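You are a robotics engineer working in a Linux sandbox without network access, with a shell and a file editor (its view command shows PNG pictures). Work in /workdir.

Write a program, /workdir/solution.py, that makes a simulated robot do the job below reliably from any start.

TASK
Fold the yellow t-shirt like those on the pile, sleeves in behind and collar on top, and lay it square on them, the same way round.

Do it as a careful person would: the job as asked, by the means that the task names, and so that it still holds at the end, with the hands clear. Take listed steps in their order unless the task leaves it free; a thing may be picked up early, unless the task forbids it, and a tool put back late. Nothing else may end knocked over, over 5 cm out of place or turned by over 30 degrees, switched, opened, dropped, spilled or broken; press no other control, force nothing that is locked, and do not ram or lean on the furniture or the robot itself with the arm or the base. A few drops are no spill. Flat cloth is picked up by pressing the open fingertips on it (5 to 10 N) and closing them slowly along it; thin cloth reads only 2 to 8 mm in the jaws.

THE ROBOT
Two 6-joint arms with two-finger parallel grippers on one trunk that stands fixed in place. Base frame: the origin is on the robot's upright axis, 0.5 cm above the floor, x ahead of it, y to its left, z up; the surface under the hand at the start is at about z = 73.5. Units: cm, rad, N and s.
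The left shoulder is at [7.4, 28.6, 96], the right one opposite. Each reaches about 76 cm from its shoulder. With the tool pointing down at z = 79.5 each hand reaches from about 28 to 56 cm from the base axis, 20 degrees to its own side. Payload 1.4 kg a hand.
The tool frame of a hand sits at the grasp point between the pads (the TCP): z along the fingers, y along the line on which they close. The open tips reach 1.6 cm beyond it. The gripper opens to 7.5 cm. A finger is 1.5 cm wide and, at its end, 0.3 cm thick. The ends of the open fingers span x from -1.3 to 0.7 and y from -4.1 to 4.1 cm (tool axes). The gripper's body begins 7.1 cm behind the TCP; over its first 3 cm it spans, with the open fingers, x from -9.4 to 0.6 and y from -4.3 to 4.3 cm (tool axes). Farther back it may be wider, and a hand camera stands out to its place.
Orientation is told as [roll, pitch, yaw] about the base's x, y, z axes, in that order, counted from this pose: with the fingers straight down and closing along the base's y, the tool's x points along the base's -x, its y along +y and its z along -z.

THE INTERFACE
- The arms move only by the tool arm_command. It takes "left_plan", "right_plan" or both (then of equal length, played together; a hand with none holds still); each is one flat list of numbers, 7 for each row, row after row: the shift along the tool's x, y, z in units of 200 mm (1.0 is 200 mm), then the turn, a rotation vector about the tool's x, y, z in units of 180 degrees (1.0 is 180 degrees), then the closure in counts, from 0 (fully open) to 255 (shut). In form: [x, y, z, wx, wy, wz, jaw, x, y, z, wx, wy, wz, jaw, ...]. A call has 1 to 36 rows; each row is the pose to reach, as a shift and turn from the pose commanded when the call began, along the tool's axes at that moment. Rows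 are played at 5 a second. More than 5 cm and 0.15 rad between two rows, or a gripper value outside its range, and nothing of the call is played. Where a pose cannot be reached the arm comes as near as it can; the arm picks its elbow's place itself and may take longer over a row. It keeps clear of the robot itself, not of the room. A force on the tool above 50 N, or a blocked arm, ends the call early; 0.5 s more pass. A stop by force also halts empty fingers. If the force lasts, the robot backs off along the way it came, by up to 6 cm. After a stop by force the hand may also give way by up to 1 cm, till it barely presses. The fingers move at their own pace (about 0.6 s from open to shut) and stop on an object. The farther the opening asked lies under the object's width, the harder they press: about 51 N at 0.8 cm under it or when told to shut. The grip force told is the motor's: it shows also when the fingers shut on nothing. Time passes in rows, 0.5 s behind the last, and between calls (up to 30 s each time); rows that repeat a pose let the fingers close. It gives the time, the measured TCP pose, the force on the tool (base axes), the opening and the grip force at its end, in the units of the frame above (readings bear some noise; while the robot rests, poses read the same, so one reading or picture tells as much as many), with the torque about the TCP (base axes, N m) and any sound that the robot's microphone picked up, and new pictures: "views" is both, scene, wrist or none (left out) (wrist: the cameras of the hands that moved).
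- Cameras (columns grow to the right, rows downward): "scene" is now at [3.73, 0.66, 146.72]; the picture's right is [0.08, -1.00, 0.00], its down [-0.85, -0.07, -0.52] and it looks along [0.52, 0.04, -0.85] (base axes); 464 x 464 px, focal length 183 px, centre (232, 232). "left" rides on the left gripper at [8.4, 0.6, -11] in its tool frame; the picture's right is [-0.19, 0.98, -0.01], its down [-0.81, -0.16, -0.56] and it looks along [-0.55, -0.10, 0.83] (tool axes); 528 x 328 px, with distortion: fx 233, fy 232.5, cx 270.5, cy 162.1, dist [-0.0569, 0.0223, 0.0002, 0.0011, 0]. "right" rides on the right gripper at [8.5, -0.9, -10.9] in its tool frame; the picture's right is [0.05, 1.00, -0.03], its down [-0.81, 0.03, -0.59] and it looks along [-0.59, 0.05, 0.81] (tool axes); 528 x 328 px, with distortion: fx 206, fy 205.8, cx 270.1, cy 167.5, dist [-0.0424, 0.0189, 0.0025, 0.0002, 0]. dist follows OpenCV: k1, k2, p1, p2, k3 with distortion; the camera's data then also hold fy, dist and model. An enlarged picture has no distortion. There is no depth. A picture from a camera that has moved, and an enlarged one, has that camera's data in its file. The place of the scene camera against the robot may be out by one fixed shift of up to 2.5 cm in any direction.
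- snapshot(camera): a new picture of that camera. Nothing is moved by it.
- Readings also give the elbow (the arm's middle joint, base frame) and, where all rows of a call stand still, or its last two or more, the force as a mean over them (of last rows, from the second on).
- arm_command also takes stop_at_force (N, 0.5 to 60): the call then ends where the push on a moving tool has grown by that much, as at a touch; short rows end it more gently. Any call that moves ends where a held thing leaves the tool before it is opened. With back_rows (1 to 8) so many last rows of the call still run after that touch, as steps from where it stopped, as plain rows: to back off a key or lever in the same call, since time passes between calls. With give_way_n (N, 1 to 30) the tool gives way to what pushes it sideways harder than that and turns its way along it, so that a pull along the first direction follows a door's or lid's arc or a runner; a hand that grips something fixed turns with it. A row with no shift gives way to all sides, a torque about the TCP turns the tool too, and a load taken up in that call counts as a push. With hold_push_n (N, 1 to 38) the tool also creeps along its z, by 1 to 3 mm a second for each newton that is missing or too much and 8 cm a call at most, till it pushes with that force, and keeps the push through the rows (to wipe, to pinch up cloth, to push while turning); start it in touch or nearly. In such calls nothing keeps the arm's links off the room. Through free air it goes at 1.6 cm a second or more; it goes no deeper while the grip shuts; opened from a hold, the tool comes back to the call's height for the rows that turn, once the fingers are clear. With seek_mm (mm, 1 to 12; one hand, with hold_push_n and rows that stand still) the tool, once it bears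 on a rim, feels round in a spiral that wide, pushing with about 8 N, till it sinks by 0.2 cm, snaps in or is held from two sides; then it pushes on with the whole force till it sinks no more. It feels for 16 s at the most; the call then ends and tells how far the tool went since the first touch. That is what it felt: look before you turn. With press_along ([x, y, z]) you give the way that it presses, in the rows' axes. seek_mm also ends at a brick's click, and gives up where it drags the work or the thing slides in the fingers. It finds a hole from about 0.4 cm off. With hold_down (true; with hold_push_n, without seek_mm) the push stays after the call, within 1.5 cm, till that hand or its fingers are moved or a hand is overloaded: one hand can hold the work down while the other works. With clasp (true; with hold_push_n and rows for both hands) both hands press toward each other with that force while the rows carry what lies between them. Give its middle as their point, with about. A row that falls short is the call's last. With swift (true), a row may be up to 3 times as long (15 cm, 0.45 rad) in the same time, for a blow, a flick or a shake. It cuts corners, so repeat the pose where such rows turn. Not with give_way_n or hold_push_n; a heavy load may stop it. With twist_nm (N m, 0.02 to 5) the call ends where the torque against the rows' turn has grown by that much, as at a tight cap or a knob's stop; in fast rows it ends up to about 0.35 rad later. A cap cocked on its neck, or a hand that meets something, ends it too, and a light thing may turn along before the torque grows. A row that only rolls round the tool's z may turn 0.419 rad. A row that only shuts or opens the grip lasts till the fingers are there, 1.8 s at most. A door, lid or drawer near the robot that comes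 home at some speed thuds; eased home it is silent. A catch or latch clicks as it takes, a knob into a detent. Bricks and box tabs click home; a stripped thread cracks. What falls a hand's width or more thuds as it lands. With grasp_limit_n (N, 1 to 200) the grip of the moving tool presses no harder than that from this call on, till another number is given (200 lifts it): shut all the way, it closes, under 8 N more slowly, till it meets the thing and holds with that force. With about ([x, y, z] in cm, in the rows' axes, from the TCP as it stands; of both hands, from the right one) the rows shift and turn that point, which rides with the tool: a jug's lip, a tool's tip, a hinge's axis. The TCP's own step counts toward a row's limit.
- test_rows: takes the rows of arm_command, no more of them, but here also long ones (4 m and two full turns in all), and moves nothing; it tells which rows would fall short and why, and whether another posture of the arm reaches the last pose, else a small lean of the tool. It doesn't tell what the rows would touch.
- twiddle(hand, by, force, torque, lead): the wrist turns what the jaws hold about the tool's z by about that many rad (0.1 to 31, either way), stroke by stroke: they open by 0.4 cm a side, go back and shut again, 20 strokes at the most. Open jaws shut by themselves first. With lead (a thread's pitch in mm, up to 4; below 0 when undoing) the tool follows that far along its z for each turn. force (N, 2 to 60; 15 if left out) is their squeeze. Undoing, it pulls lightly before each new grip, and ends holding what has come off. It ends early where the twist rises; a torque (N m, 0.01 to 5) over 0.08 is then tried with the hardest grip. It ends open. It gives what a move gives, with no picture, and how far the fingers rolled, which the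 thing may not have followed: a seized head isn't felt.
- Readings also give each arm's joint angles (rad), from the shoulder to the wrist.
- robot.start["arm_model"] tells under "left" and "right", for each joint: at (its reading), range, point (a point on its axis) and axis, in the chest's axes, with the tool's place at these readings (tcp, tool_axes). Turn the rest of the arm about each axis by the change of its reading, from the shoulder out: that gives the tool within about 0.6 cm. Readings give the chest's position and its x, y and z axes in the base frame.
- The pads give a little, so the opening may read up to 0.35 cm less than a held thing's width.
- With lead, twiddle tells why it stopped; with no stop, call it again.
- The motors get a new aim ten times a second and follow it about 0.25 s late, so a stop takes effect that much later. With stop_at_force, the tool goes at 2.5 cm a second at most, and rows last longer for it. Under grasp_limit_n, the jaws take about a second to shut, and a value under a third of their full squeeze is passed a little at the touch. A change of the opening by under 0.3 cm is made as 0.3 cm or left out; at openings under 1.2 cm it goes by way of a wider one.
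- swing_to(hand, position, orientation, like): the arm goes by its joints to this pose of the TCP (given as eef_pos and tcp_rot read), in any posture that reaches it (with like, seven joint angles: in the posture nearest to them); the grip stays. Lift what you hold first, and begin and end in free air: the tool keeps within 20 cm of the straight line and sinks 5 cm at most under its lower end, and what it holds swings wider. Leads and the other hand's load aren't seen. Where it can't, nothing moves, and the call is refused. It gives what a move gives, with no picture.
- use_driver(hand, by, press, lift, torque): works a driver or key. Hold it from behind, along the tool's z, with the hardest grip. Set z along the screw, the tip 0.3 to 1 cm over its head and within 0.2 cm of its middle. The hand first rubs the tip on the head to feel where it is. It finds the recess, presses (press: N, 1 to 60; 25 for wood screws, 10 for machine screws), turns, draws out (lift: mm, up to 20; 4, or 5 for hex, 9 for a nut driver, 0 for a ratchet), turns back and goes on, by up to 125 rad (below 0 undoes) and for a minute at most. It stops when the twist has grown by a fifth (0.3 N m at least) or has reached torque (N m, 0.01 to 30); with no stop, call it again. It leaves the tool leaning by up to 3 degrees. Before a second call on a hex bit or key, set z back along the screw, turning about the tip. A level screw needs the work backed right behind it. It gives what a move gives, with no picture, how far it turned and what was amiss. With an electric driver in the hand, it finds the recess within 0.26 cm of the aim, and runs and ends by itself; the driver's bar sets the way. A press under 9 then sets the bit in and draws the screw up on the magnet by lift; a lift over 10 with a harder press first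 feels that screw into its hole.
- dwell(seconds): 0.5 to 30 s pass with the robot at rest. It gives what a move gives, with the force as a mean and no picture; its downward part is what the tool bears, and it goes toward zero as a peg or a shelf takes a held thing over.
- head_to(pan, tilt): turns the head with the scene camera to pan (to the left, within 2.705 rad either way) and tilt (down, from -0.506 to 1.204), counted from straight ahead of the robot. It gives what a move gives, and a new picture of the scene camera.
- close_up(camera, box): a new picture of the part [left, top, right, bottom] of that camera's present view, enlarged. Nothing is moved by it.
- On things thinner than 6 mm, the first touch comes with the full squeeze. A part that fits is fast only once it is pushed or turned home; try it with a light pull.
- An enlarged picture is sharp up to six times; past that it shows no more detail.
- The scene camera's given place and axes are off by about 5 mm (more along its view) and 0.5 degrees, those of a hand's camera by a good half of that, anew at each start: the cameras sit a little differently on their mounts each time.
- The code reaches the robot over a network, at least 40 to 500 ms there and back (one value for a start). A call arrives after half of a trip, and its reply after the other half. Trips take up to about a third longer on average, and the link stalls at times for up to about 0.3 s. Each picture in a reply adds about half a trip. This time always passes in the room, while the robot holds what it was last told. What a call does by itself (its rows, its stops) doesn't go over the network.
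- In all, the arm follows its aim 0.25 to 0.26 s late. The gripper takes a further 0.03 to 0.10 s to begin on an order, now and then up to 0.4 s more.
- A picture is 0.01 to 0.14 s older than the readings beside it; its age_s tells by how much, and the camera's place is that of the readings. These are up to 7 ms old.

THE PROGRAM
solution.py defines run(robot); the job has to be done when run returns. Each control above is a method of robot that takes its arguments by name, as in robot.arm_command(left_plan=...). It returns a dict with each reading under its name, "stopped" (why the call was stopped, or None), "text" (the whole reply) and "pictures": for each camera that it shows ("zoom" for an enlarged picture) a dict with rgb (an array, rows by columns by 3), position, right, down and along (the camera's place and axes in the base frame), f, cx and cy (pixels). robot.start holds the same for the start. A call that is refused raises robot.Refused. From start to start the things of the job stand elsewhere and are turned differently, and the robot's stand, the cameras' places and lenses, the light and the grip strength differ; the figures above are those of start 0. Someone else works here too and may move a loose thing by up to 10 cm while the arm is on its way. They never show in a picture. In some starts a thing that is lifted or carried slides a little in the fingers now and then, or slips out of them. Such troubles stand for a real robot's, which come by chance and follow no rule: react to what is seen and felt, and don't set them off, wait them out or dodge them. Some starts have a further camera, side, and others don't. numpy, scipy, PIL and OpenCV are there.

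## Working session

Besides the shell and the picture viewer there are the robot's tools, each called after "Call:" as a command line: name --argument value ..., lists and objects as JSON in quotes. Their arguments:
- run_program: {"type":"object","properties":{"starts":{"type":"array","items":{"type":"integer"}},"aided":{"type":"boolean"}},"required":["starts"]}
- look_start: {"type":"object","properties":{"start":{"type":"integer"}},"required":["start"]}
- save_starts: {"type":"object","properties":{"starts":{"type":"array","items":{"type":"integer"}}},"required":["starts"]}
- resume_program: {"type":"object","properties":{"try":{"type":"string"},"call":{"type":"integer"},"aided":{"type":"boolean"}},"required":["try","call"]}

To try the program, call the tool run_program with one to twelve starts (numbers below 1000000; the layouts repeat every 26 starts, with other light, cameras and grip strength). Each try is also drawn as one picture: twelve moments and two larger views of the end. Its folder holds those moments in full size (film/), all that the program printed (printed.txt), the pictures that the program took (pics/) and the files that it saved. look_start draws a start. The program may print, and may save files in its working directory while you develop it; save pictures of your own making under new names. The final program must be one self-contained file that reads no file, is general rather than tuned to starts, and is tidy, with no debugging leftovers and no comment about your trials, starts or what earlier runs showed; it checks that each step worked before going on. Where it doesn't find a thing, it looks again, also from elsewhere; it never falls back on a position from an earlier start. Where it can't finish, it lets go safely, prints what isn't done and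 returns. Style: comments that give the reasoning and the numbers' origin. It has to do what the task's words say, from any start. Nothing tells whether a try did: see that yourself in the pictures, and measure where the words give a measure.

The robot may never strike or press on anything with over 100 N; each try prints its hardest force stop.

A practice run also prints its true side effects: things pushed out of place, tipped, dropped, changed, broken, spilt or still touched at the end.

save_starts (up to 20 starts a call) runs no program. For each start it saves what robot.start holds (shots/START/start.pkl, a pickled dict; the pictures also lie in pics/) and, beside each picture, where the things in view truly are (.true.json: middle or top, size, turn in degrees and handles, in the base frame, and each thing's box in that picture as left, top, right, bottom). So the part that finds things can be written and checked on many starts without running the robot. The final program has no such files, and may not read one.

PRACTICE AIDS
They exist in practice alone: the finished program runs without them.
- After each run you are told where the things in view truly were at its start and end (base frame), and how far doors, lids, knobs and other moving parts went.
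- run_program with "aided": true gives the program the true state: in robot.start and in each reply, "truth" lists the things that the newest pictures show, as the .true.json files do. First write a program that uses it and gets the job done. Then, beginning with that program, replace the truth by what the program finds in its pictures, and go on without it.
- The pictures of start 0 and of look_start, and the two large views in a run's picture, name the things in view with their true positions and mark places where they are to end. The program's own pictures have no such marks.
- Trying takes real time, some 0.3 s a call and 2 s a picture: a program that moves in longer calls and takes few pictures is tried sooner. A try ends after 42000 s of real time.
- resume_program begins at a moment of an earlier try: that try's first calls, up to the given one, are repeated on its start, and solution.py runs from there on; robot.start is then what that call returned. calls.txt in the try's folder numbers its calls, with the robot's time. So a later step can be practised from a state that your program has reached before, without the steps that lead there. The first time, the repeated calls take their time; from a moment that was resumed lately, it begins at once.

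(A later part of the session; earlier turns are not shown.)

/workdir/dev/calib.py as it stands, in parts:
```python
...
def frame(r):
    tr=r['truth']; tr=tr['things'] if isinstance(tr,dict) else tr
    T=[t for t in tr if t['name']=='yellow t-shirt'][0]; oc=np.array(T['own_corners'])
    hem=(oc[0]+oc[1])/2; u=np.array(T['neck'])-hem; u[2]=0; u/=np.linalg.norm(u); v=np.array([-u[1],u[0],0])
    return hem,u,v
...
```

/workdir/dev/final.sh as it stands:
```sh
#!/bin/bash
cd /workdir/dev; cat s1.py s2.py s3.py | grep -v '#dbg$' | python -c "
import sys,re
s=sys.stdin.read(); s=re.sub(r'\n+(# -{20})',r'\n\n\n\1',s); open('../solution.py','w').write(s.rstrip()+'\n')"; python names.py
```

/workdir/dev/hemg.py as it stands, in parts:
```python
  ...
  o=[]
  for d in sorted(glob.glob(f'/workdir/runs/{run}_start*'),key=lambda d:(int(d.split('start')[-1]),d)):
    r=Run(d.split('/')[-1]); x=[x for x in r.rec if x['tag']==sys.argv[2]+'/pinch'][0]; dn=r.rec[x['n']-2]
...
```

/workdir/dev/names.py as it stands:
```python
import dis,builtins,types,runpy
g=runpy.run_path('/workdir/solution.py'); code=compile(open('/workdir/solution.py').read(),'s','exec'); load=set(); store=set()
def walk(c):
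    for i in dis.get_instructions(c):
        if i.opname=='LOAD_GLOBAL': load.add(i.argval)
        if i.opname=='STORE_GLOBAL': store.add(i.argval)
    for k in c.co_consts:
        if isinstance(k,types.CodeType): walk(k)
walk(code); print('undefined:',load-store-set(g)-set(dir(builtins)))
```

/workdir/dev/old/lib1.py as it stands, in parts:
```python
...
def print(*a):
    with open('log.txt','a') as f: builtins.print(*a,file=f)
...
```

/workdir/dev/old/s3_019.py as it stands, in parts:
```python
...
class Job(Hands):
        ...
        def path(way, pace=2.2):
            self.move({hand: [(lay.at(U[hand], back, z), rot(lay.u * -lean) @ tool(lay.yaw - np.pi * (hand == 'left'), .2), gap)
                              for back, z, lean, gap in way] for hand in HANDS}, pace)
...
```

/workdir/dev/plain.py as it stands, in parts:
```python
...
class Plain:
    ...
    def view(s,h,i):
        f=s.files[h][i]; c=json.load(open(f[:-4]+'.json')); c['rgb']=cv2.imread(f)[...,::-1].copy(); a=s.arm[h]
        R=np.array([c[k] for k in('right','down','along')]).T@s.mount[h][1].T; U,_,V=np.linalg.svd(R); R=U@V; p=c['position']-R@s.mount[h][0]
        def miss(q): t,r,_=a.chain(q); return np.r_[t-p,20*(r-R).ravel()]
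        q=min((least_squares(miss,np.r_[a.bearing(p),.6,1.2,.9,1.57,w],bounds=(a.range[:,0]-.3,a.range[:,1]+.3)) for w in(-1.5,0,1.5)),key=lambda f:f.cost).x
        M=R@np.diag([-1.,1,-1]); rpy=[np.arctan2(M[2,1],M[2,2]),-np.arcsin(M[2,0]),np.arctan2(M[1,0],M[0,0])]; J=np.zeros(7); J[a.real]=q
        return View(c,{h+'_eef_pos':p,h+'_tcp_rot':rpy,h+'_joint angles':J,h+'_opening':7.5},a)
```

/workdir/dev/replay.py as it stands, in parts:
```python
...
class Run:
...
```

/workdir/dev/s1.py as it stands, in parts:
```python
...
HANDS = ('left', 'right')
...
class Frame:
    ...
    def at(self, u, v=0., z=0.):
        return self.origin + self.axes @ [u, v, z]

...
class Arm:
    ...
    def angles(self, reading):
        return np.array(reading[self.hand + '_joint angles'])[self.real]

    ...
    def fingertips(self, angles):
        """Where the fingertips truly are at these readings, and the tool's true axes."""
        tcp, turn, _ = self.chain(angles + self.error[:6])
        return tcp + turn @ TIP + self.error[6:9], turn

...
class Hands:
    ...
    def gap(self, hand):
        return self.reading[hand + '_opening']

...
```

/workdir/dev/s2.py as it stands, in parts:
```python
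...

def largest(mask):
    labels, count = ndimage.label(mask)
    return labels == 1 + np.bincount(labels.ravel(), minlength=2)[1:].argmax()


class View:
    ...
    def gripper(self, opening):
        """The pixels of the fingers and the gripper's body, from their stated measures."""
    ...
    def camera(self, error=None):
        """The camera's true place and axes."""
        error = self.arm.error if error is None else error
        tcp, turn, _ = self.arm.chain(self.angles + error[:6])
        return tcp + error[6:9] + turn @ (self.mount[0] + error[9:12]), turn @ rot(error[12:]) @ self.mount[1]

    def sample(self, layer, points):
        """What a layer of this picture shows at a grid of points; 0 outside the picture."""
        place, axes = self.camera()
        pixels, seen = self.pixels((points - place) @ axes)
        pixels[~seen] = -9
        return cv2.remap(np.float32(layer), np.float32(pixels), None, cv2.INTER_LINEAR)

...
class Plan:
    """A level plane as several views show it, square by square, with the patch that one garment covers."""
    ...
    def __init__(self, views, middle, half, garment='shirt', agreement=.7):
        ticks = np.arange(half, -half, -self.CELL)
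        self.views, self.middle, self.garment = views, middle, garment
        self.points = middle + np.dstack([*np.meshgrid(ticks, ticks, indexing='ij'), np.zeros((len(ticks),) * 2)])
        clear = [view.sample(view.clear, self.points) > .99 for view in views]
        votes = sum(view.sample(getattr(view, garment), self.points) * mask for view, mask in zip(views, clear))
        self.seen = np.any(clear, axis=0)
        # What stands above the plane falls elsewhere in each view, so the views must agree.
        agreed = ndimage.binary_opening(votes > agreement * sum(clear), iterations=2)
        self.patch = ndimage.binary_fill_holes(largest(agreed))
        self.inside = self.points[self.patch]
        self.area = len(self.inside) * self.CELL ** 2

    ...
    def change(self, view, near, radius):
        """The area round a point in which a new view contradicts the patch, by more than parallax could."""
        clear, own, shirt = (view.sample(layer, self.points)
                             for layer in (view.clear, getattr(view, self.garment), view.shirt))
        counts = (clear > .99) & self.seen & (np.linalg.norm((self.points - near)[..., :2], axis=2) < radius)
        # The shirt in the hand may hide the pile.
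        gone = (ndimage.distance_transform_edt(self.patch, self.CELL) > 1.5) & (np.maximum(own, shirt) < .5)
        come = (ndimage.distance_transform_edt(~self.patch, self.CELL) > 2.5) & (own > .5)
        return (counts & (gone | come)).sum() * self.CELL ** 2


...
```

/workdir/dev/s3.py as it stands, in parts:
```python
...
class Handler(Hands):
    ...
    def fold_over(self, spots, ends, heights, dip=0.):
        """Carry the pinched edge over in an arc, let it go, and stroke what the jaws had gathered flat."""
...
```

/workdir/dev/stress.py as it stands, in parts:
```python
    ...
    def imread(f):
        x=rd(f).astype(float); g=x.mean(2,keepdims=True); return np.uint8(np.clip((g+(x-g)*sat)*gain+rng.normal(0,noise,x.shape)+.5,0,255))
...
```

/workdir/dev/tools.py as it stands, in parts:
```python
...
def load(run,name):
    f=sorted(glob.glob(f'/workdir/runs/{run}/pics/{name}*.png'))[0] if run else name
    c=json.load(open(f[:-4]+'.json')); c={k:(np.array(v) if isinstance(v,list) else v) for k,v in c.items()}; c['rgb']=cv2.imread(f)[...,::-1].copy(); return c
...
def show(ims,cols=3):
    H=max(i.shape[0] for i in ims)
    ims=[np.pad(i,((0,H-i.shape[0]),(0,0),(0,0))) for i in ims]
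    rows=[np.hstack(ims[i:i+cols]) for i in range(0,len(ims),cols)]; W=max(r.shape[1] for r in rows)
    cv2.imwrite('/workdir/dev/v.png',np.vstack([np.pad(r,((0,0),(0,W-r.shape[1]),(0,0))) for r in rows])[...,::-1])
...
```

View /workdir/dev/v.png

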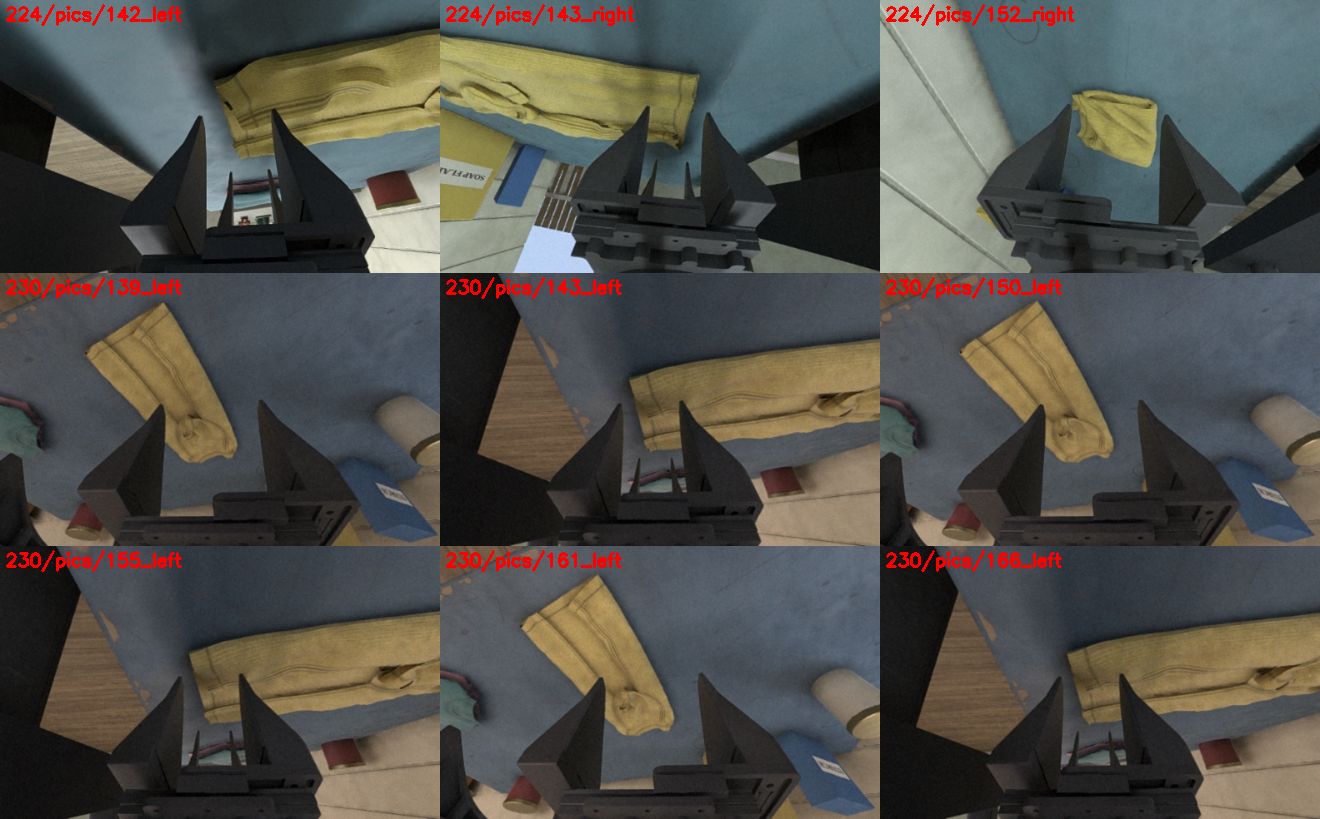

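```bash
cd /workdir/dev; OMP_NUM_THREADS=1 python - <<'E'
from plain import *
r=Plain('042_start230'); ims=[]
for k in ('143_left','155_left','166_left'):
    i=[j for j,f in enumerate(r.files['left']) if k in f][0]; v=r.view('left',i); im=v.rgb.copy(); im[v.shirt]=im[v.shirt]//2+np.uint8([0,127,0]); im[v.printed]=(255,0,0); ims.append(cv2.resize(im,(400,250)))
d='/workdir/runs/042_start224/pics/'; z=[]
for k in ('151_left','152_right','154_left','155_right','161_left','165_right'):
    im=cv2.imread(d+k+'.png')[...,::-1]; f=im.astype(float); m=largest((f[...,1]/(f[...,2]+4)>1.4)&(np.abs(np.arange(528)-264)<120)); y,x=ndimage.center_of_mass(m)
    z.append(cv2.resize(cv2.getRectSubPix(im.copy(),(170,150),(x,y)),(400,352),interpolation=cv2.INTER_CUBIC))
cv2.imwrite('v.png',np.vstack([np.hstack(ims),np.hstack(z[:3]),np.hstack(z[3:])])[...,::-1])
E
```

```text
(no output)
```

View /workdir/dev/v.png

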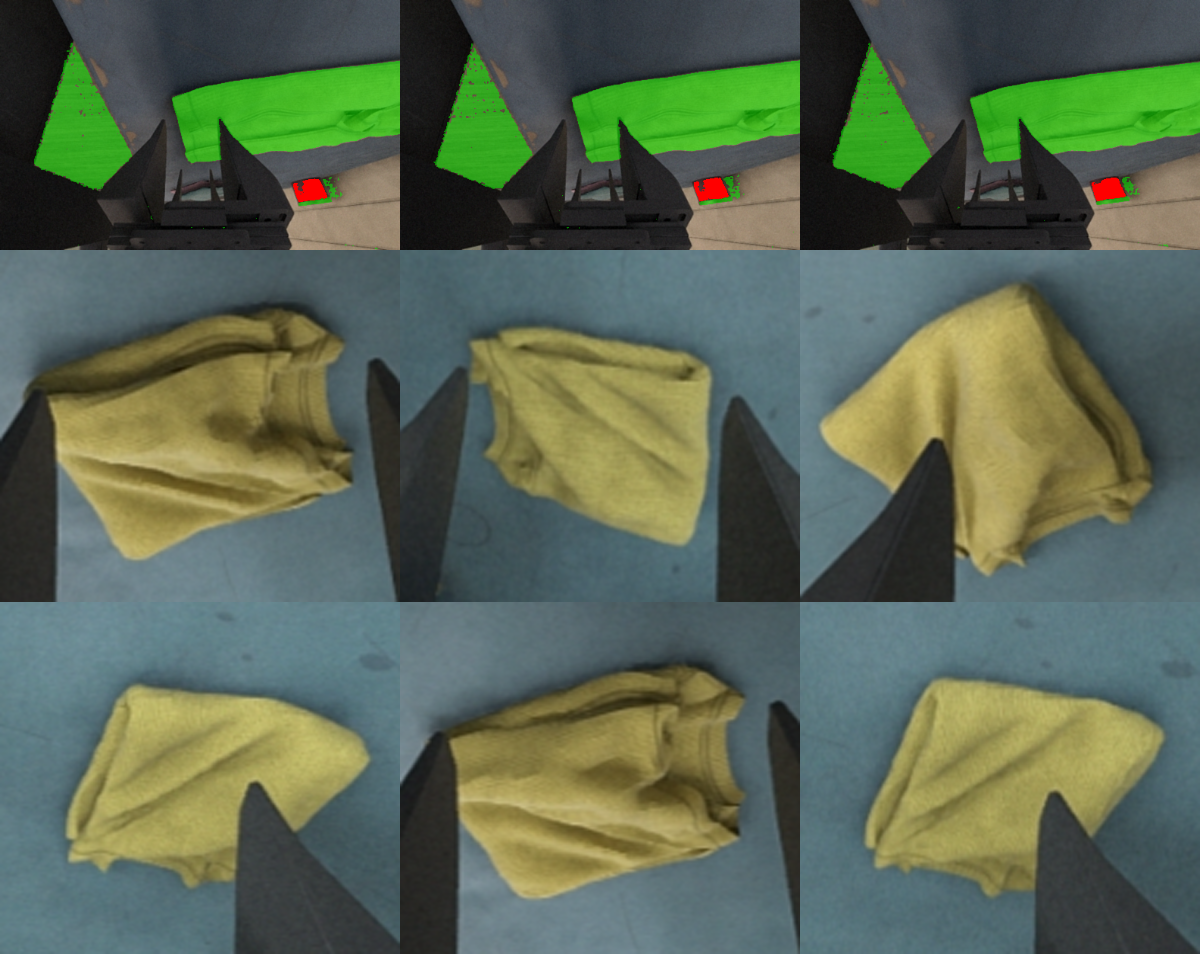

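```bash
cd /workdir; cat > solution.py <<'E'
def run(robot):
    s = robot.start
    print({k: s[k] for k in s if 'opening' in k or 'eef' in k or 'ft_force' in k or k == 'stopped'})
    for c in ('left', 'right'):
        robot.snapshot(camera=c)
    robot.close_up(camera='scene', box=[160, 160, 260, 260])
E
```

```text
(no output)
```

Call:
resume_program --try "042_start224" --call 121

```text
start 224: the program ran to its end; ended at 178 s after 3 calls; force stops 0; side effects: apple tee is still touched; picture: runs/044_start224/film.png
truly, at the start (base frame, cm): yellow t-shirt middle [42.0, -5.3, 74.0], its own corners (two of the hem, then the upper outer ends) [[17.4, 1.1, 73.9], [28.5, -26.9, 74.0], [59.8, -23.0, 74.1], [42.9, 19.8, 74.1]], the middle of its top edge [58.7, 1.3, 73.9], 100% lying open; folded teal t-shirt middle [37.0, -39.3, 76.7]; folded pink t-shirt middle [36.5, -38.7, 74.7]
truly, at the end (base frame, cm): yellow t-shirt middle [47.1, 0.2, 74.4], its own corners (two of the hem, then the upper outer ends) [[29.3, -6.9, 75.0], [28.3, 1.6, 75.6], [55.0, 0.7, 74.9], [57.6, 4.6, 74.5]], the middle of its top edge [64.3, 2.0, 73.9], 53% lying open; folded pink t-shirt middle [36.5, -38.7, 74.7]; folded teal t-shirt middle [37.0, -39.3, 76.7]
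{'stopped': None, 'left_eef_pos': [27.96, 6.6, 75.6], 'left_ft_force': [-3.2, 0.5, 9.6], 'left_opening': 0.17, 'right_eef_pos': [30.56, -8.93, 76.0], 'right_ft_force': [-3.5, -0.3, 10.8], 'right_opening': 0.48}
```

Call:
resume_program --try "042_start224" --call 122

```text
start 224: the program ran to its end; ended at 184 s after 3 calls; force stops 0; side effects: apple tee is still touched; picture: runs/045_start224/film.png
truly, at the start (base frame, cm): yellow t-shirt middle [42.0, -5.3, 74.0], its own corners (two of the hem, then the upper outer ends) [[17.4, 1.1, 73.9], [28.5, -26.9, 74.0], [59.8, -23.0, 74.1], [42.9, 19.8, 74.1]], the middle of its top edge [58.7, 1.3, 73.9], 100% lying open; folded teal t-shirt middle [37.0, -39.3, 76.7]; folded pink t-shirt middle [36.5, -38.7, 74.7]
truly, at the end (base frame, cm): yellow t-shirt middle [54.5, 0.9, 75.4], its own corners (two of the hem, then the upper outer ends) [[59.8, -4.1, 78.9], [60.5, 4.5, 77.2], [55.2, 0.8, 74.8], [57.7, 4.6, 74.4]], the middle of its top edge [64.3, 2.0, 73.9], 27% lying open; soap flakes packet middle [77.5, 25.9, 84.8], turned -73.0 degrees; starch packet middle [72.1, 43.1, 82.8], turned -129.0 degrees; folded teal t-shirt middle [37.0, -39.3, 76.7]; folded pink t-shirt middle [36.5, -38.7, 74.7]
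{'stopped': None, 'left_eef_pos': [59.54, 9.38, 79.55], 'left_ft_force': [-1.2, 0.0, 1.5], 'left_opening': 0.17, 'right_eef_pos': [61.07, -6.1, 80.15], 'right_ft_force': [0.4, 1.3, 0.0], 'right_opening': 0.46}
```

Call:
resume_program --try "042_start224" --call 123

```text
start 224: the program ran to its end; ended at 186 s after 3 calls; force stops 0; side effects: none; picture: runs/046_start224/film.png
truly, at the start (base frame, cm): yellow t-shirt middle [42.0, -5.3, 74.0], its own corners (two of the hem, then the upper outer ends) [[17.4, 1.1, 73.9], [28.5, -26.9, 74.0], [59.8, -23.0, 74.1], [42.9, 19.8, 74.1]], the middle of its top edge [58.7, 1.3, 73.9], 100% lying open; folded teal t-shirt middle [37.0, -39.3, 76.7]; folded pink t-shirt middle [36.5, -38.7, 74.7]
truly, at the end (base frame, cm): yellow t-shirt middle [54.5, 0.9, 75.1], its own corners (two of the hem, then the upper outer ends) [[66.0, -2.5, 75.7], [60.1, 4.4, 75.0], [55.2, 0.8, 74.8], [57.6, 4.6, 74.4]], the middle of its top edge [64.4, 2.1, 73.9], 28% lying open; soap flakes packet middle [77.5, 25.9, 84.8], turned -73.0 degrees; starch packet middle [72.1, 43.1, 82.8], turned -129.0 degrees; folded teal t-shirt middle [37.0, -39.3, 76.7]; folded pink t-shirt middle [36.5, -38.7, 74.7]
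{'stopped': None, 'left_eef_pos': [64.2, 10.43, 84.84], 'left_ft_force': [-1.8, 0.1, 0.2], 'left_opening': 2.47, 'right_eef_pos': [65.72, -6.49, 85.53], 'right_ft_force': [-1.7, 0.4, -1.1], 'right_opening': 2.47}
```

```bash
cd /workdir/dev; ./final.sh; cmp ../solution.py old/final_041.py; ls ../runs/04[3-6]_start224/pics/*.png; python - <<'E'
import cv2,numpy as np,glob
rows=[]
for r in ('044','045','046'):
    f=sorted(glob.glob(f'/workdir/runs/{r}_start224/pics/*.png'))[-3:]
    rows.append(np.hstack([cv2.resize(cv2.imread(x),(480,298) if i<2 else (298,298)) for i,x in enumerate(f)]))
cv2.imwrite('v.png',np.vstack(rows))
E
```

```text
undefined: set()
../runs/044_start224/pics/148_left.png
../runs/044_start224/pics/149_right.png
../runs/044_start224/pics/150_zoom.png
../runs/045_start224/pics/150_left.png
../runs/045_start224/pics/151_right.png
../runs/045_start224/pics/152_zoom.png
../runs/046_start224/pics/152_left.png
../runs/046_start224/pics/153_right.png
../runs/046_start224/pics/154_zoom.png
```

View /workdir/dev/v.png

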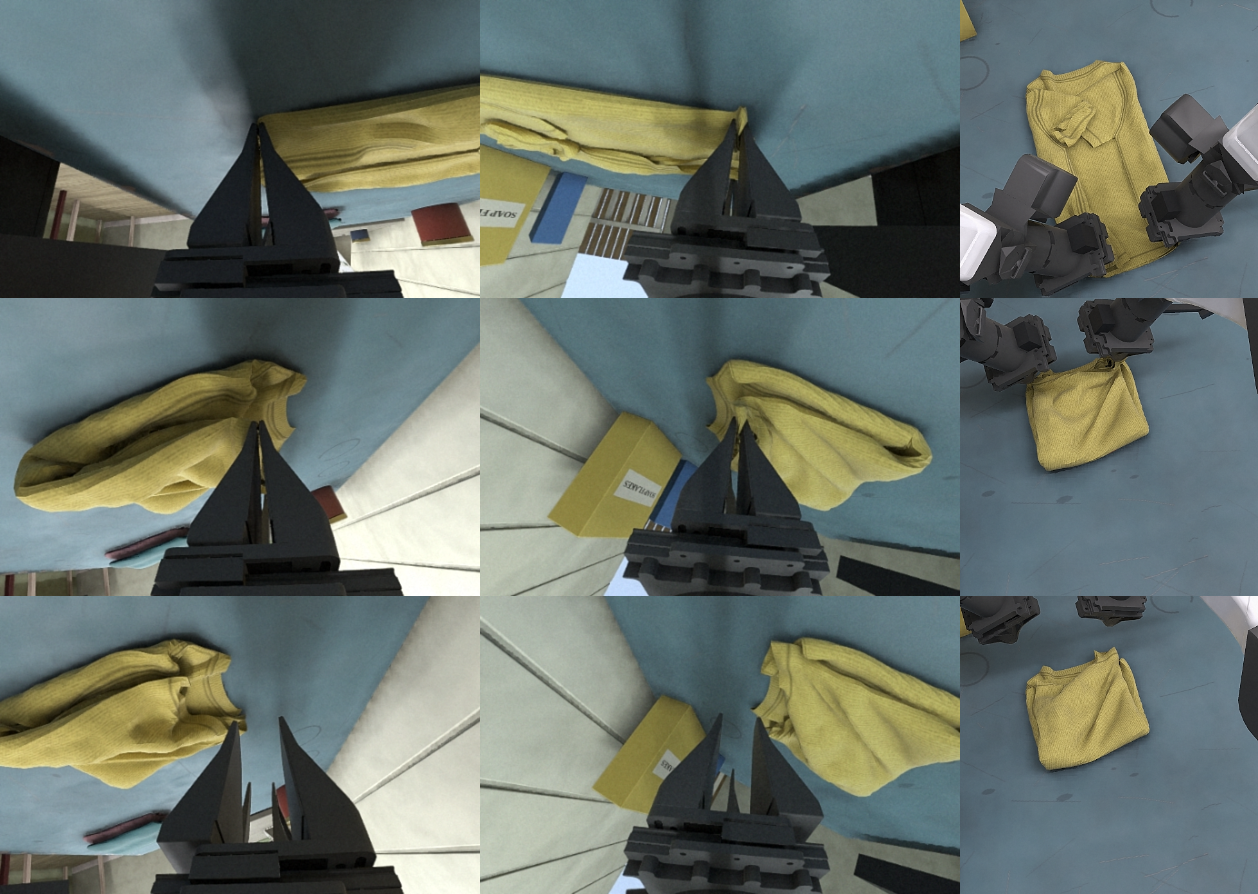

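```bash
cd /workdir/dev; cat dbg.py; cat x2.py; cat tr.py; cat mk.sh final.sh; ls ../runs/035_start78 | tr '\n' ' '; ls ../runs/037_start104 | tr '\n' ' '; grep -n '#dbg' s3.py | cut -c1-150
```

```text
# ======== development only
import pickle, time, traceback, builtins, os
np.set_printoptions(precision=1, suppress=True, linewidth=200)
def log(*a):
    with open('log.txt','a') as f: builtins.print(*a,file=f)
class Spy:
    def __init__(s,robot): s.r=robot; s.start=robot.start; s.Refused=robot.Refused; s.n=0; s.rec=[]; s.t0=time.time(); s.cam=robot.start.get('pictures',{}).get('scene')
    def __getattr__(s,name):
        def f(**kw):
            r=getattr(s.r,name)(**kw); s.n+=1
            tag='/'.join([x.name for x in traceback.extract_stack() if x.name not in('f','move','play')][-2:])
            s.rec.append({**{k:v for k,v in r.items() if k!='pictures'},'n':s.n,'tag':tag,'call':name,'kw':{k:v for k,v in kw.items() if 'plan' not in k}})
            if name=='arm_command':
                o=f'{s.n} {tag} [{time.time()-s.t0:.0f}s t={r["time"]}] {r["stopped"] or ""}'
                for h in HANDS:
                    if h+'_plan' in kw:
                        a=JOB.arm[h]; p,R=a.fingertips(a.angles(r)); o+=f" |{h[0]} {p-UP*getattr(JOB,'table',0)} lean{np.degrees(np.arccos(-R[2,2])):.0f} lev{np.degrees(R[2,1]):.0f} F{np.array(r[h+'_ft_force'])} o{r[h+'_opening']}"
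                log(o,[l for l in r['text'].split('\n') if not l.startswith(('left_','right_','time','chest','head')) and 'times;' not in l and 'allow a turn' not in l] or '')
            return r
        return f
def peek(job,name,P=(45,0),half=30):
    s=job.robot
    if 'head pan, tilt' not in job.reading: return
    if s.cam is None: s.cam=s.snapshot(camera='scene')['pictures']['scene']
    c=s.cam; d=np.array([*P[:2],job.table])-c['position']; z=d@c['along']; u,v=c['f']*(d@c['right'])/z+c['cx'],c['f']*(d@c['down'])/z+c['cy']; r=half*c['f']/z
    r=s.close_up(camera='scene',box=[int(max(0,u-r)),int(max(0,v-r)),int(min(464,u+r)),int(min(464,v+r))])
    keep(job,name,r['pictures']['zoom']['rgb'])
def keep(job,name,im): cv2.imwrite(f'd{job.robot.n:03d}_{name}.jpg',np.uint8(np.clip(im,0,255))[...,::-1])
def side(job,name,P):
    job.go({'left':(job.above(max(P[0],36),-2,7),tool(-1.57,.6),OPEN)}); v=job.look('left'); c,A=v.camera(); q=(np.array([*P[:2],job.table+4])-c)@A; (x,y),_=v.pixels(q); r=15*v.lens[0,0]/q[2]
    keep(job,name,job.robot.close_up(camera='left',box=[int(x-r),int(max(0,y-r*.55)),int(x+r),int(y+r*.55)])['pictures']['zoom']['rgb']); job.aside('left')
def mark(job,name):
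    t=[r['truth'] for r in job.robot.rec if r.get('truth')]
    if t: pickle.dump(t[-1],open(f'truth_{name}.pkl','wb'))
    pickle.dump({'n':job.robot.n,'aim':{h:job.arm[h].aim for h in HANDS},'error':{h:job.arm[h].error for h in HANDS},'table':job.table,'half':job.cut.half},open(f'mark_{name}.pkl','wb')); log('MARK',name,job.robot.n)
def draw(job,name,plan,pts=()):
    num=0; den=1e-9
    for v in plan.views:
        w=(v.sample(v.clear,plan.points)>.99)/np.linalg.norm(plan.points-v.camera()[0],axis=2)**8*40.**8; num=num+v.sample(v.rgb,plan.points)*w[...,None]; den=den+w
    im=np.uint8(num/den[...,None]).copy()
    cv2.drawContours(im,cv2.findContours(np.uint8(plan.patch),cv2.RETR_EXTERNAL,cv2.CHAIN_APPROX_NONE)[0],-1,(255,255,255),1)
    for p in pts: cv2.drawMarker(im,tuple(int(round(x)) for x in ((plan.points[0,0]-p)/plan.CELL)[1::-1]),(255,0,0),0,7,1)
    keep(job,name,im)
_run=run
_init=Job.__init__
def init(self,robot):
    global JOB
    JOB=self; _init(self,robot)
Job.__init__=init
_work=Job.work
def work(self):
    try: _work(self)
    except Exception: log(traceback.format_exc()); raise
Job.work=work
def run(robot):
    global VAR
    spy=Spy(robot); VAR=VARS.get(tuple(robot.start['left_eef_pos'][:2]),0)
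    try: _run(spy)
    except Exception as e: log(traceback.format_exc()); print('EXC',repr(e))
    pickle.dump(spy.rec,open('log.pkl','wb')); pickle.dump({k:v for k,v in robot.start.items() if k!='pictures'},open('start.pkl','wb'))
VARS={}

_cr=Job.check_result
def check_result(self):
    try: _cr(self)
    except Failed as e: print(e)
    self.go({'right': (self.above(30, -60, 28), tool(-.5, .2), OPEN)})
    peek(self,'placedz',self.pile.frame.origin*1.05,19)
Job.check_result=check_result
from replay import *
import sys
np.set_printoptions(precision=1,formatter={'float':lambda x:f'{x:.1f}'})
def get(d,name):
    t=pickle.load(open(d+f'/truth_{name}.pkl','rb')); t=t if isinstance(t,list) else t['things']
    return {x['name'].replace('folded ','').split()[0]:x for x in t}
def ext(x,F):
    c=F.local(np.array(x['corners']))[:,:2]; return np.r_[c[:,0].min(),c[:,0].max(),c[:,1].min(),c[:,1].max()]
for name in sys.argv[2:]:
  print(name); rows=[]
  for d in sorted(glob.glob(f'/workdir/runs/{sys.argv[1]}_start*'),key=lambda d:int(d.split('start')[-1])):
    try: T=get(d,name); y=T['yellow']
    except Exception: continue
    r=Run(d.split('/')[-1]); P=np.array(y['own_corners']+[y['neck'],y['centre']])
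    if name in('placed','patted','unpatted'):
        n=len(glob.glob(d+'/d*_pile.jpg')); plan=Plan(r.before('pile',3,n-1),np.r_[T['teal']['centre'][:2],r.table+3],22,'pile')
        b=min((Block(plan,a) for a in(0,.8)),key=lambda b:np.ptp(b.points[:,:2],axis=0).prod()); F=Block(plan,wrap(b.frame.yaw+collar_scores(plan,b).argmax()*np.pi/2)).frame
        F=Frame([*T['teal']['centre'][:2],T['teal']['centre'][2]+1],F.yaw)
    else:
        plan=Plan(r.before(name,4,-1),np.r_[y['centre'][:2],r.table+1],36); F=Block(plan,{'bundle':0,'flat':0,'creased':np.pi/2,'strip':np.pi/2,'strip2':0,'laid':np.pi/2}[name]).frame; F=Frame(F.at(0,0,-1),F.yaw)
    L=F.local(P); row=np.r_[L[:4,:2].ravel(),L[4],L[5],y['top_z']-F.origin[2],ext(y,F)-ext(T['teal'],F) if 'p' in name and 'strip' not in name else []]; rows.append(row)
    print(d.split('start')[-1].rjust(3),'hem',row[:4],'slv',row[4:8],'neck',row[8:11],'c',row[11:14],'top',row[14:])
  for f in (np.median,np.std): row=f(rows,axis=0); print(f.__name__[:3],'hem',row[:4],'slv',row[4:8],'neck',row[8:11],'c',row[11:14],'top',row[14:])
#!/bin/bash
cd /workdir/dev; cat s1.py s2.py s3.py dbg.py $* > ../solution.py; python -m py_compile ../solution.py
python names.py
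#!/bin/bash
cd /workdir/dev; cat s1.py s2.py s3.py | grep -v '#dbg$' | python -c "
import sys,re
s=sys.stdin.read(); s=re.sub(r'\n+(# -{20})',r'\n\n\n\1',s); open('../solution.py','w').write(s.rstrip()+'\n')"; python names.py
calls.txt d049_pile.jpg d064_turned.jpg d083_laid.jpg d093_over_left.jpg d094_over_right.jpg d101_strip.jpg d110_creased.jpg d125_strip2.jpg d135_over_left.jpg d136_over_right.jpg d144_bundle.jpg d144_bundlez.jpg d160_pile.jpg d179_unpatted.jpg d190_placed.jpg d192_placedz.jpg film film.png log.pkl log.txt mark_bundle.pkl mark_creased.pkl mark_laid.pkl mark_placed.pkl mark_strip.pkl mark_strip2.pkl mark_turned.pkl mark_unpatted.pkl pics printed.txt solution.py start.pkl truth_bundle.pkl truth_creased.pkl truth_laid.pkl truth_placed.pkl truth_strip.pkl truth_strip2.pkl truth_turned.pkl truth_unpatted.pkl 40:            view = self.look(hand); log('  change', plan.change(view, self.where(hand)[0], radius))  #dbg
78:            log('RETRY', {h: int(100 * self.gap(h)) for h in spots})  #dbg
165:                log('AGAIN', self.undone[0].__name__, trouble)  #dbg
188:        log('SHIRT', shirt.origin, np.degrees(shirt.yaw), self.cut.length, misses, [np.degrees(e[:6]) for e in errors])  #dbg
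215:            draw(self, 'pile', plan); log('PILE', near, np.degrees(block.frame.yaw), block.length, block.width, scores * 1000)  #dbg
244:        draw(self, 'turned', self.plan, [s[0] for s in spots.values()]); mark(self, 'turned')  #dbg
283:        draw(self, 'laid', self.plan, [s[0] for s in spots.values()] + [frame.at(u, v) for u in (0, 18, 36) for v in (0, line(u))]); mark(self, 'l
293:        draw(self, 'strip', self.plan); mark(self, 'strip')  #dbg
294:        local = frame.local(self.plan.inside); log('EDGES', np.array([reach(local, 1, s, u) for s in (-1, 1) for u in (3, 18, 34)]))  #dbg
311:        draw(self, 'creased', self.plan); mark(self, 'creased'); log('WIDTH', strip.width, Block(self.plan, strip.frame.yaw).width)  #dbg
342:        draw(self, 'strip2', self.plan, [s[0] for s in spots.values()]); mark(self, 'strip2')  #dbg
346:        peek(self, 'bundlez', frame.at(10), 16); draw(self, 'bundle', self.plan); mark(self, 'bundle')  #dbg
389:        log('BUNDLE', bundle.length, bundle.width, np.degrees(bundle.frame.yaw))  #dbg
406:        log('GRIP', here.local(self.where('right')[0]), int(100 * self.gap('right')), quarter, there.yaw)  #dbg
433:        draw(self, 'unpatted', plan); mark(self, 'unpatted')  #dbg
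443:        g = self.pile.frame; draw(self, 'placed', plan, [g.at(a * self.pile.length / 2, b * self.pile.width / 2) for a in (-1, 0, 1) for b in (-1,ls: cannot access '../runs/037_start104': No such file or directory
```

```bash
cd /workdir/dev; cat > hem.py <<'E'
# hem.py RUNS..: jaw readings at the hem pinch against where the true hem corners land (aided runs)
from replay import *
import sys
def get(d,name):
    t=pickle.load(open(d+f'/truth_{name}.pkl','rb')); t=t if isinstance(t,list) else t['things']
    return [x for x in t if 'yellow t' in x['name']][0]
rows=[]
for run in sys.argv[1:]:
  for d in sorted(glob.glob(f'/workdir/runs/{run}_start*')):
    try: a,b=get(d,'strip2'),get(d,'bundle'); r=Run(d.split('/')[-1])
    except Exception: continue
    n0,n1=(pickle.load(open(d+f'/mark_{k}.pkl','rb'))['n'] for k in('strip2','bundle'))
    rec=[x for x in r.rec if n0<x['n']<=n1 and x['call']=='arm_command']
    P=[x for x in rec if x['tag'].endswith('pinch')]; H=[x for x in rec if x['tag'].endswith('haul')]
    if len(P)!=1 or not H: continue
    A=np.array(a['own_corners'])[:2]; B=np.array(b['own_corners'])[:2]; neck=np.array(b['neck']); o=np.argsort(-A[:,1]); A,B=A[o],B[o]
    tp=[r.arm[h].fingertips(r.arm[h].angles(P[0]))[0] for h in HANDS]; te=[r.arm[h].fingertips(r.arm[h].angles(H[-1]))[0] for h in HANDS]
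    u=np.mean(te,0)-np.mean(tp,0); u[2]=0; u/=np.linalg.norm(u)
    row=np.r_[[H[-1][h+'_opening'] for h in HANDS],(tp-A)@u,(te-neck)@u,(B-te)@u,(B-neck)@u]; rows.append(row)
    print(d.split('/')[-1].replace('_start',' ').ljust(8),'gap %.2f %.2f inset %4.1f %4.1f end %4.1f %4.1f corner-end %4.1f %4.1f corner-neck %4.1f %4.1f'%tuple(row))
R=np.array(rows); print(R.mean(0),R.std(0),sep='\n'); np.save('hem.npy',R)
for i in (0,1): print(np.corrcoef(R[:,[i,2+i,6+i]].T)[2], np.polyfit(R[:,i],R[:,6+i],1))
E
OMP_NUM_THREADS=1 python hem.py 028 033 035
```

```text
028 0    gap 0.29 0.39 inset -1.1 -1.1 end -4.4 -4.7 corner-end  6.8  7.4 corner-neck  2.4  2.7
028 1    gap 0.41 0.44 inset  1.7  2.5 end -2.3 -2.4 corner-end  4.6  5.4 corner-neck  2.3  3.0
028 11   gap 0.41 0.37 inset  1.3  2.4 end -1.3 -1.2 corner-end  2.9  4.3 corner-neck  1.6  3.1
028 14   gap 0.48 0.41 inset  1.5  2.7 end -1.8 -2.2 corner-end  4.1  5.4 corner-neck  2.4  3.3
028 15   gap 0.20 0.44 inset -0.1  0.9 end -2.2 -2.1 corner-end  3.1  5.3 corner-neck  0.9  3.1
028 2    gap 0.54 0.22 inset  2.4  3.6 end -1.7 -2.1 corner-end  2.9  3.1 corner-neck  1.2  1.0
028 3    gap 0.24 0.45 inset  0.7  1.7 end -2.1 -2.5 corner-end  3.3  5.1 corner-neck  1.3  2.6
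028 5    gap 0.15 0.32 inset  0.8  2.6 end -1.5 -1.5 corner-end -4.4  3.1 corner-neck -5.9  1.6
028 6    gap 0.17 0.53 inset  0.1  1.0 end -4.0 -3.9 corner-end  2.4  5.8 corner-neck -1.6  1.8
028 8    gap 0.31 0.46 inset  0.6  2.4 end -2.4 -2.3 corner-end  3.3  4.8 corner-neck  0.9  2.5
028 9    gap 0.31 0.31 inset  0.8  2.4 end -2.6 -2.6 corner-end  4.0  5.3 corner-neck  1.4  2.7
033 0    gap 0.55 0.36 inset -1.0 -0.7 end -3.8 -4.5 corner-end  6.8  7.6 corner-neck  3.0  3.1
033 11   gap 0.55 0.41 inset  2.2  2.7 end -1.7 -2.4 corner-end  4.2  6.0 corner-neck  2.5  3.6
033 15   gap 0.56 0.40 inset  0.2  0.8 end -3.4 -3.5 corner-end  4.4  5.7 corner-neck  1.0  2.1
033 3    gap 0.42 0.45 inset  1.6  2.4 end -2.0 -2.6 corner-end  4.6  5.6 corner-neck  2.6  3.0
033 52   gap 0.57 0.34 inset -0.9 -0.6 end -4.7 -5.3 corner-end  6.4  7.0 corner-neck  1.6  1.7
033 59   gap 0.36 0.41 inset  1.4  1.6 end -2.0 -2.4 corner-end  4.9  5.3 corner-neck  2.9  2.9
033 60   gap 0.43 0.59 inset  1.2  2.5 end -1.8 -2.4 corner-end  3.1  4.6 corner-neck  1.3  2.3
033 61   gap 0.42 0.21 inset  0.8  2.4 end -2.3 -2.8 corner-end  3.9  5.1 corner-neck  1.7  2.3
033 69   gap 0.41 0.36 inset  1.4  1.2 end -3.7 -3.9 corner-end  7.7  7.5 corner-neck  4.0  3.6
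033 76   gap 0.20 0.24 inset -1.3  0.4 end -3.7 -4.2 corner-end  4.2  5.1 corner-neck  0.6  0.9
033 8    gap 0.26 0.55 inset  1.3  2.8 end -2.4 -3.1 corner-end  2.3  4.9 corner-neck -0.1  1.8
033 9    gap 0.20 0.51 inset  0.7  2.2 end -2.0 -2.5 corner-end  3.4  5.2 corner-neck  1.3  2.7
035 59   gap 0.48 0.46 inset  0.5  1.6 end -2.6 -3.2 corner-end  4.0  5.3 corner-neck  1.4  2.1
035 72   gap 0.44 0.58 inset  2.1  2.4 end -2.8 -3.6 corner-end  5.0  6.0 corner-neck  2.2  2.4
035 73   gap 0.50 0.53 inset  1.7  3.1 end -0.9 -1.7 corner-end  2.6  4.0 corner-neck  1.7  2.3
035 74   gap 0.33 0.36 inset -0.4  1.7 end -3.8 -4.0 corner-end  4.4  4.9 corner-neck  0.5  0.9
035 75   gap 0.29 0.42 inset  1.2  2.9 end -2.2 -3.1 corner-end  3.0  5.2 corner-neck  0.8  2.1
035 77   gap 0.42 0.45 inset  1.2  2.6 end -3.2 -3.9 corner-end  4.3  6.3 corner-neck  1.1  2.5
035 78   gap 0.22 0.15 inset -0.5 -0.5 end -5.7 -6.4 corner-end  5.1  3.2 corner-neck -0.6 -3.2
035 79   gap 0.26 0.53 inset  0.5  1.9 end -2.3 -3.0 corner-end  2.9  4.7 corner-neck  0.6  1.7
035 80   gap 0.50 0.34 inset  2.3  3.7 end -3.0 -3.8 corner-end  6.6  7.2 corner-neck  3.6  3.4
035 83   gap 0.64 0.34 inset  2.5  3.9 end -1.9 -2.7 corner-end  3.1  4.9 corner-neck  1.2  2.1
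035 84   gap 0.31 0.49 inset -2.0  0.9 end -3.9 -4.2 corner-end  3.3  6.0 corner-neck -0.7  1.8
035 85   gap 0.21 0.46 inset  0.4  1.6 end -3.1 -3.8 corner-end  3.8  5.5 corner-neck  0.7  1.7
[ 0.37  0.41  0.73  1.84 -2.72 -3.15  3.92  5.36  1.2   2.21]
[0.13 0.1  1.11 1.22 1.05 1.09 1.95 1.1  1.67 1.17]
[ 0.4  -0.12  1.  ] [5.93 1.71]
[ 0.17 -0.38  1.  ] [1.85 4.6 ]
```

```bash
cd /workdir/dev; cat ed.py; python - <<'E'
def sub(f,a,b):
    s=open(f).read(); assert s.count(a)==1,(f,a,s.count(a)); open(f,'w').write(s.replace(a,b))
sub('s2.py','''        come = (ndimage.distance_transform_edt(~self.patch, self.CELL) > 2.5) & (own > .5)
''','''        # The wooden floor beyond the table's edge can be as yellow as the shirt, but does not join it.
        joined = ndimage.binary_propagation(self.patch, mask=own > .5)
        come = (ndimage.distance_transform_edt(~self.patch, self.CELL) > 2.5) & joined
''')
E
sed -n 326,350p s3.py
cat > margin.py <<'E'
# margin.py RUNS: second largest patch against the shirt's in every survey of clean-build runs
from plain import *
import sys
from multiprocessing import Pool
def one(d):
    try: r=Plain(d.split('/')[-1])
    except Exception as e: return d+' '+repr(e)[:40]
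    N={h:[int(os.path.basename(f)[:3]) for f in r.files[h]] for h in HANDS}; pairs=[(n,i,N['right'].index(n+1)) for i,n in enumerate(N['left']) if n+1 in N['right']]
    V=[(n,r.view('left',i),r.view('right',j)) for n,i,j in pairs]; V=[v for v in V if v[1].camera()[0][2]>r.table+28]; out=[]
    for a,b in zip(V[::2],V[1::2]):
        views=[*a[1:],*b[1:]]; mid=(a[1].camera()[0]+a[2].camera()[0])/2; p=Plan(views,np.r_[mid[:2],r.table+.5],36)
        clear=[v.sample(v.clear,p.points)>.99 for v in views]; votes=sum(v.sample(v.shirt,p.points)*m for v,m in zip(views,clear))
        rest=largest(ndimage.binary_opening(votes>.7*sum(clear),iterations=2)&~p.patch); out.append((rest.sum()*p.CELL**2/p.area,p.area,*(p.points[rest].mean(0)[:2] if rest.any() else (0,0))))
    return d.split('start')[-1]+' ratio %.2f area %.0f at %.0f %.0f'%max(out,default=(0,0,0,0))
with Pool(2) as p: print(*p.map(one,[d for run in sys.argv[1:] for d in sorted(glob.glob(f'/workdir/runs/{run}_start*'))]),sep='\n')
E
OMP_NUM_THREADS=1 timeout 560 python margin.py 038 042
```

```text
def sub(f,a,b,n=1):
    s=open(f).read(); assert s.count(a)>=1,(f,a); assert n!=1 or s.count(a)==1,('many',a); open(f,'w').write(s.replace(a,b))
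def between(f,a,b,new):
    s=open(f).read(); i=s.index(a); j=s.index(b,i) if b else len(s); open(f,'w').write(s[:i]+new+s[j:])
        raise Failed('the folded strip does not slide round')

    def fold_in_half(self):
        """Fold the hem up onto the back of the collar, which shuts the sleeves in."""
        self.turn_lengthwise()
        strip = Block(self.plan, self.shirt.yaw)
        frame, spots, ends = strip.frame, {}, {}
        neck = reach(strip.points, 0, 1, 0)
        hem = [reach(strip.points, 1, side, 3 - strip.length / 2) for side in (1, -1)]
        shoulders = [reach(strip.points, 1, side, neck - 5) for side in (1, -1)]
        half = max(np.ptp(hem) / 2 - 2, 5.4)  # any closer and the grippers would touch
        for hand, side in SIDE.items():
            v = np.mean(hem) + side * half
            spots[hand] = frame.at(reach(strip.points, 0, -1, v - side * .5) + 2.8, v), inward(hand, frame.yaw, .5)
            # Short of the neck by what the jaws hold and the stroke adds; spread, to keep the hem taut.
            ends[hand] = frame.at(neck - 4 + side * .3, np.mean(shoulders) + side * (half + .7), 3)
        draw(self, 'strip2', self.plan, [s[0] for s in spots.values()]); mark(self, 'strip2')  #dbg
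        self.pinch(self.plan, spots, -frame.u, 4.5, thickness=.4)
        self.fold_over(spots, ends, dict.fromkeys(HANDS, 8), 1.5)
        self.plan = self.survey(frame.at(8), 1)
        peek(self, 'bundlez', frame.at(10), 16); draw(self, 'bundle', self.plan); mark(self, 'bundle')  #dbg
        if Block(self.plan, frame.yaw).length > .8 * strip.length:
            raise Again('the hem did not come over')

    def bundle(self):
208 ratio 0.43 area 293 at 83 17
209 ratio 0.31 area 332 at 83 17
210 ratio 0.18 area 310 at 85 19
211 ratio 0.17 area 316 at 80 34
212 ratio 0.24 area 315 at 83 34
213 ratio 0.62 area 238 at 40 1
214 ratio 0.17 area 311 at 77 35
215 ratio 0.14 area 304 at 80 35
216 ratio 0.00 area 0 at 0 0
217 ratio 0.22 area 619 at 84 22
218 ratio 0.16 area 333 at 82 34
219 ratio 0.25 area 321 at 84 20
220 ratio 0.56 area 328 at 83 12
221 ratio 0.32 area 318 at 76 34
222 ratio 0.62 area 312 at 83 14
223 ratio 0.04 area 321 at 28 6
224 ratio 0.23 area 333 at 79 34
225 ratio 0.37 area 302 at 85 19
226 ratio 0.26 area 320 at 80 21
227 ratio 0.30 area 317 at 79 21
228 ratio 0.25 area 315 at 84 34
229 ratio 0.28 area 293 at 82 35
230 ratio 0.34 area 314 at 85 21
231 ratio 0.32 area 321 at 83 18
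```

```bash
cd /workdir/dev; cat ../runs/038_start213/printed.txt; OMP_NUM_THREADS=1 python - <<'E'
from plain import *
r=Plain('038_start213')
N={h:[int(os.path.basename(f)[:3]) for f in r.files[h]] for h in HANDS}; pairs=[(n,i,N['right'].index(n+1)) for i,n in enumerate(N['left']) if n+1 in N['right']]
V=[(n,r.view('left',i),r.view('right',j)) for n,i,j in pairs]; print([(v[0],round(v[1].camera()[0][2]-r.table)) for v in V])
V=[v for v in V if v[1].camera()[0][2]>r.table+28]; ims=[]
for a,b in zip(V[::2],V[1::2]):
    views=[*a[1:],*b[1:]]; mid=(a[1].camera()[0]+a[2].camera()[0])/2; p=Plan(views,np.r_[mid[:2],r.table+.5],36)
    clear=[v.sample(v.clear,p.points)>.99 for v in views]; votes=sum(v.sample(v.shirt,p.points)*m for v,m in zip(views,clear))
    ims.append(cv2.resize(np.uint8(np.dstack([votes/np.maximum(sum(clear),1)*255]*2+[p.patch*255])),(200,200))); print(a[0],b[0],round(p.area))
show(ims,7)
E
```

```text
The shirt lies on the pile: its size is off by 1.0 cm, its edges by up to 1.1 cm, and cloth sticks out by up to 1.0 cm.
[(63, 13), (71, 35), (74, 34), (79, 14), (92, 34), (95, 34), (100, 14), (108, 33), (112, 33), (123, 34), (127, 15), (135, 34), (138, 34), (142, 11), (151, 34), (154, 34), (161, 35), (164, 34)]
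71 74 1226
92 95 926
108 112 596
123 135 298
138 151 238
154 161 307
```

View /workdir/dev/v.png

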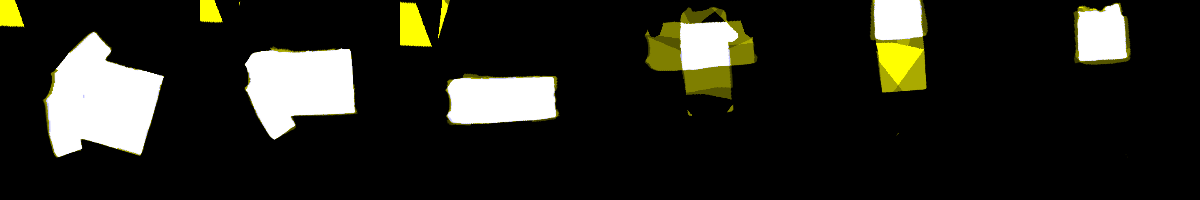

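```bash
cd /workdir/dev; python - <<'E'
from ed import *
sub('s2.py','''def largest(mask):
    labels, count = ndimage.label(mask)
    return labels == 1 + np.bincount(labels.ravel(), minlength=2)[1:].argmax()
''','''def largest(mask, weight=1.):
    labels, _ = ndimage.label(mask)
    return labels == 1 + np.bincount(labels.ravel(), np.ravel(mask * weight), minlength=2)[1:].argmax()
''')
sub('s2.py','''        self.patch = ndimage.binary_fill_holes(largest(agreed))
''','''        # At the rim few views overlap, and other things of the same colour pass that test; so the rim counts less.
        weight = 1 / (1 + np.square(2 * (self.points - middle) / half).sum(2))
        self.patch = ndimage.binary_fill_holes(largest(agreed, weight))
''')
sub('s3.py','''            # Short of the neck by what the jaws hold and the stroke adds; spread, to keep the hem taut.
            ends[hand] = frame.at(neck - 4 + side * .3, np.mean(shoulders) + side * (half + .7), 3)
''','''            ends[hand] = frame.at(neck + side * .3, np.mean(shoulders) + side * (half + .7), 3)  # spread, to stay taut
''')
sub('s3.py','''        self.fold_over(spots, ends, dict.fromkeys(HANDS, 8), 1.5)
''','''        # Each hand stops short of the neck by what its jaws hold: 1.5 cm of the bare edge, 4 of a ridge of all layers.
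        ends = {hand: end - frame.u * np.interp(self.gap(hand), (.15, .3), (1.5, 4)) for hand, end in ends.items()}
        self.fold_over(spots, ends, dict.fromkeys(HANDS, 8), 1.5)
''')
E
./final.sh; awk 'length>120' ../solution.py; OMP_NUM_THREADS=1 python - <<'E'
from plain import *
r=Plain('042_start230')
def V(k):
    h=k.split('_')[1]; return r.view(h,[j for j,f in enumerate(r.files[h]) if k in f][0])
for sv,k in ((('136_left','137_right','139_left','140_right'),'143_left'),(('147_left','148_right','150_left','151_right'),'155_left')):
    p=Plan([V(x) for x in sv],np.r_[45.8,0,r.table+.5],36); v=V(k); v.clear=ndimage.binary_erosion(~v.gripper(4.5),iterations=9,border_value=1); tip=v.arm.fingertips(v.angles)[0]; base=p.patch.copy()
    print(k,'area',round(p.area),'change',round(p.change(v,tip,10),1),end=' shifted:')
    for d in (3,5,10):
        for a,s in ((0,1),(0,-1),(1,1),(1,-1)):
            p.patch=np.roll(base,int(s*d/.15),a); print('',round(p.change(v,tip,10)),end='')
        print(' |',end='')
    print()
E
```

```text
undefined: set()
143_left area 650 change 0.0 shifted: 12 10 0 22 | 18 31 15 36 | 47 59 62 54 |
155_left area 650 change 0.0 shifted: 11 10 0 22 | 18 31 16 37 | 46 58 62 54 |
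```

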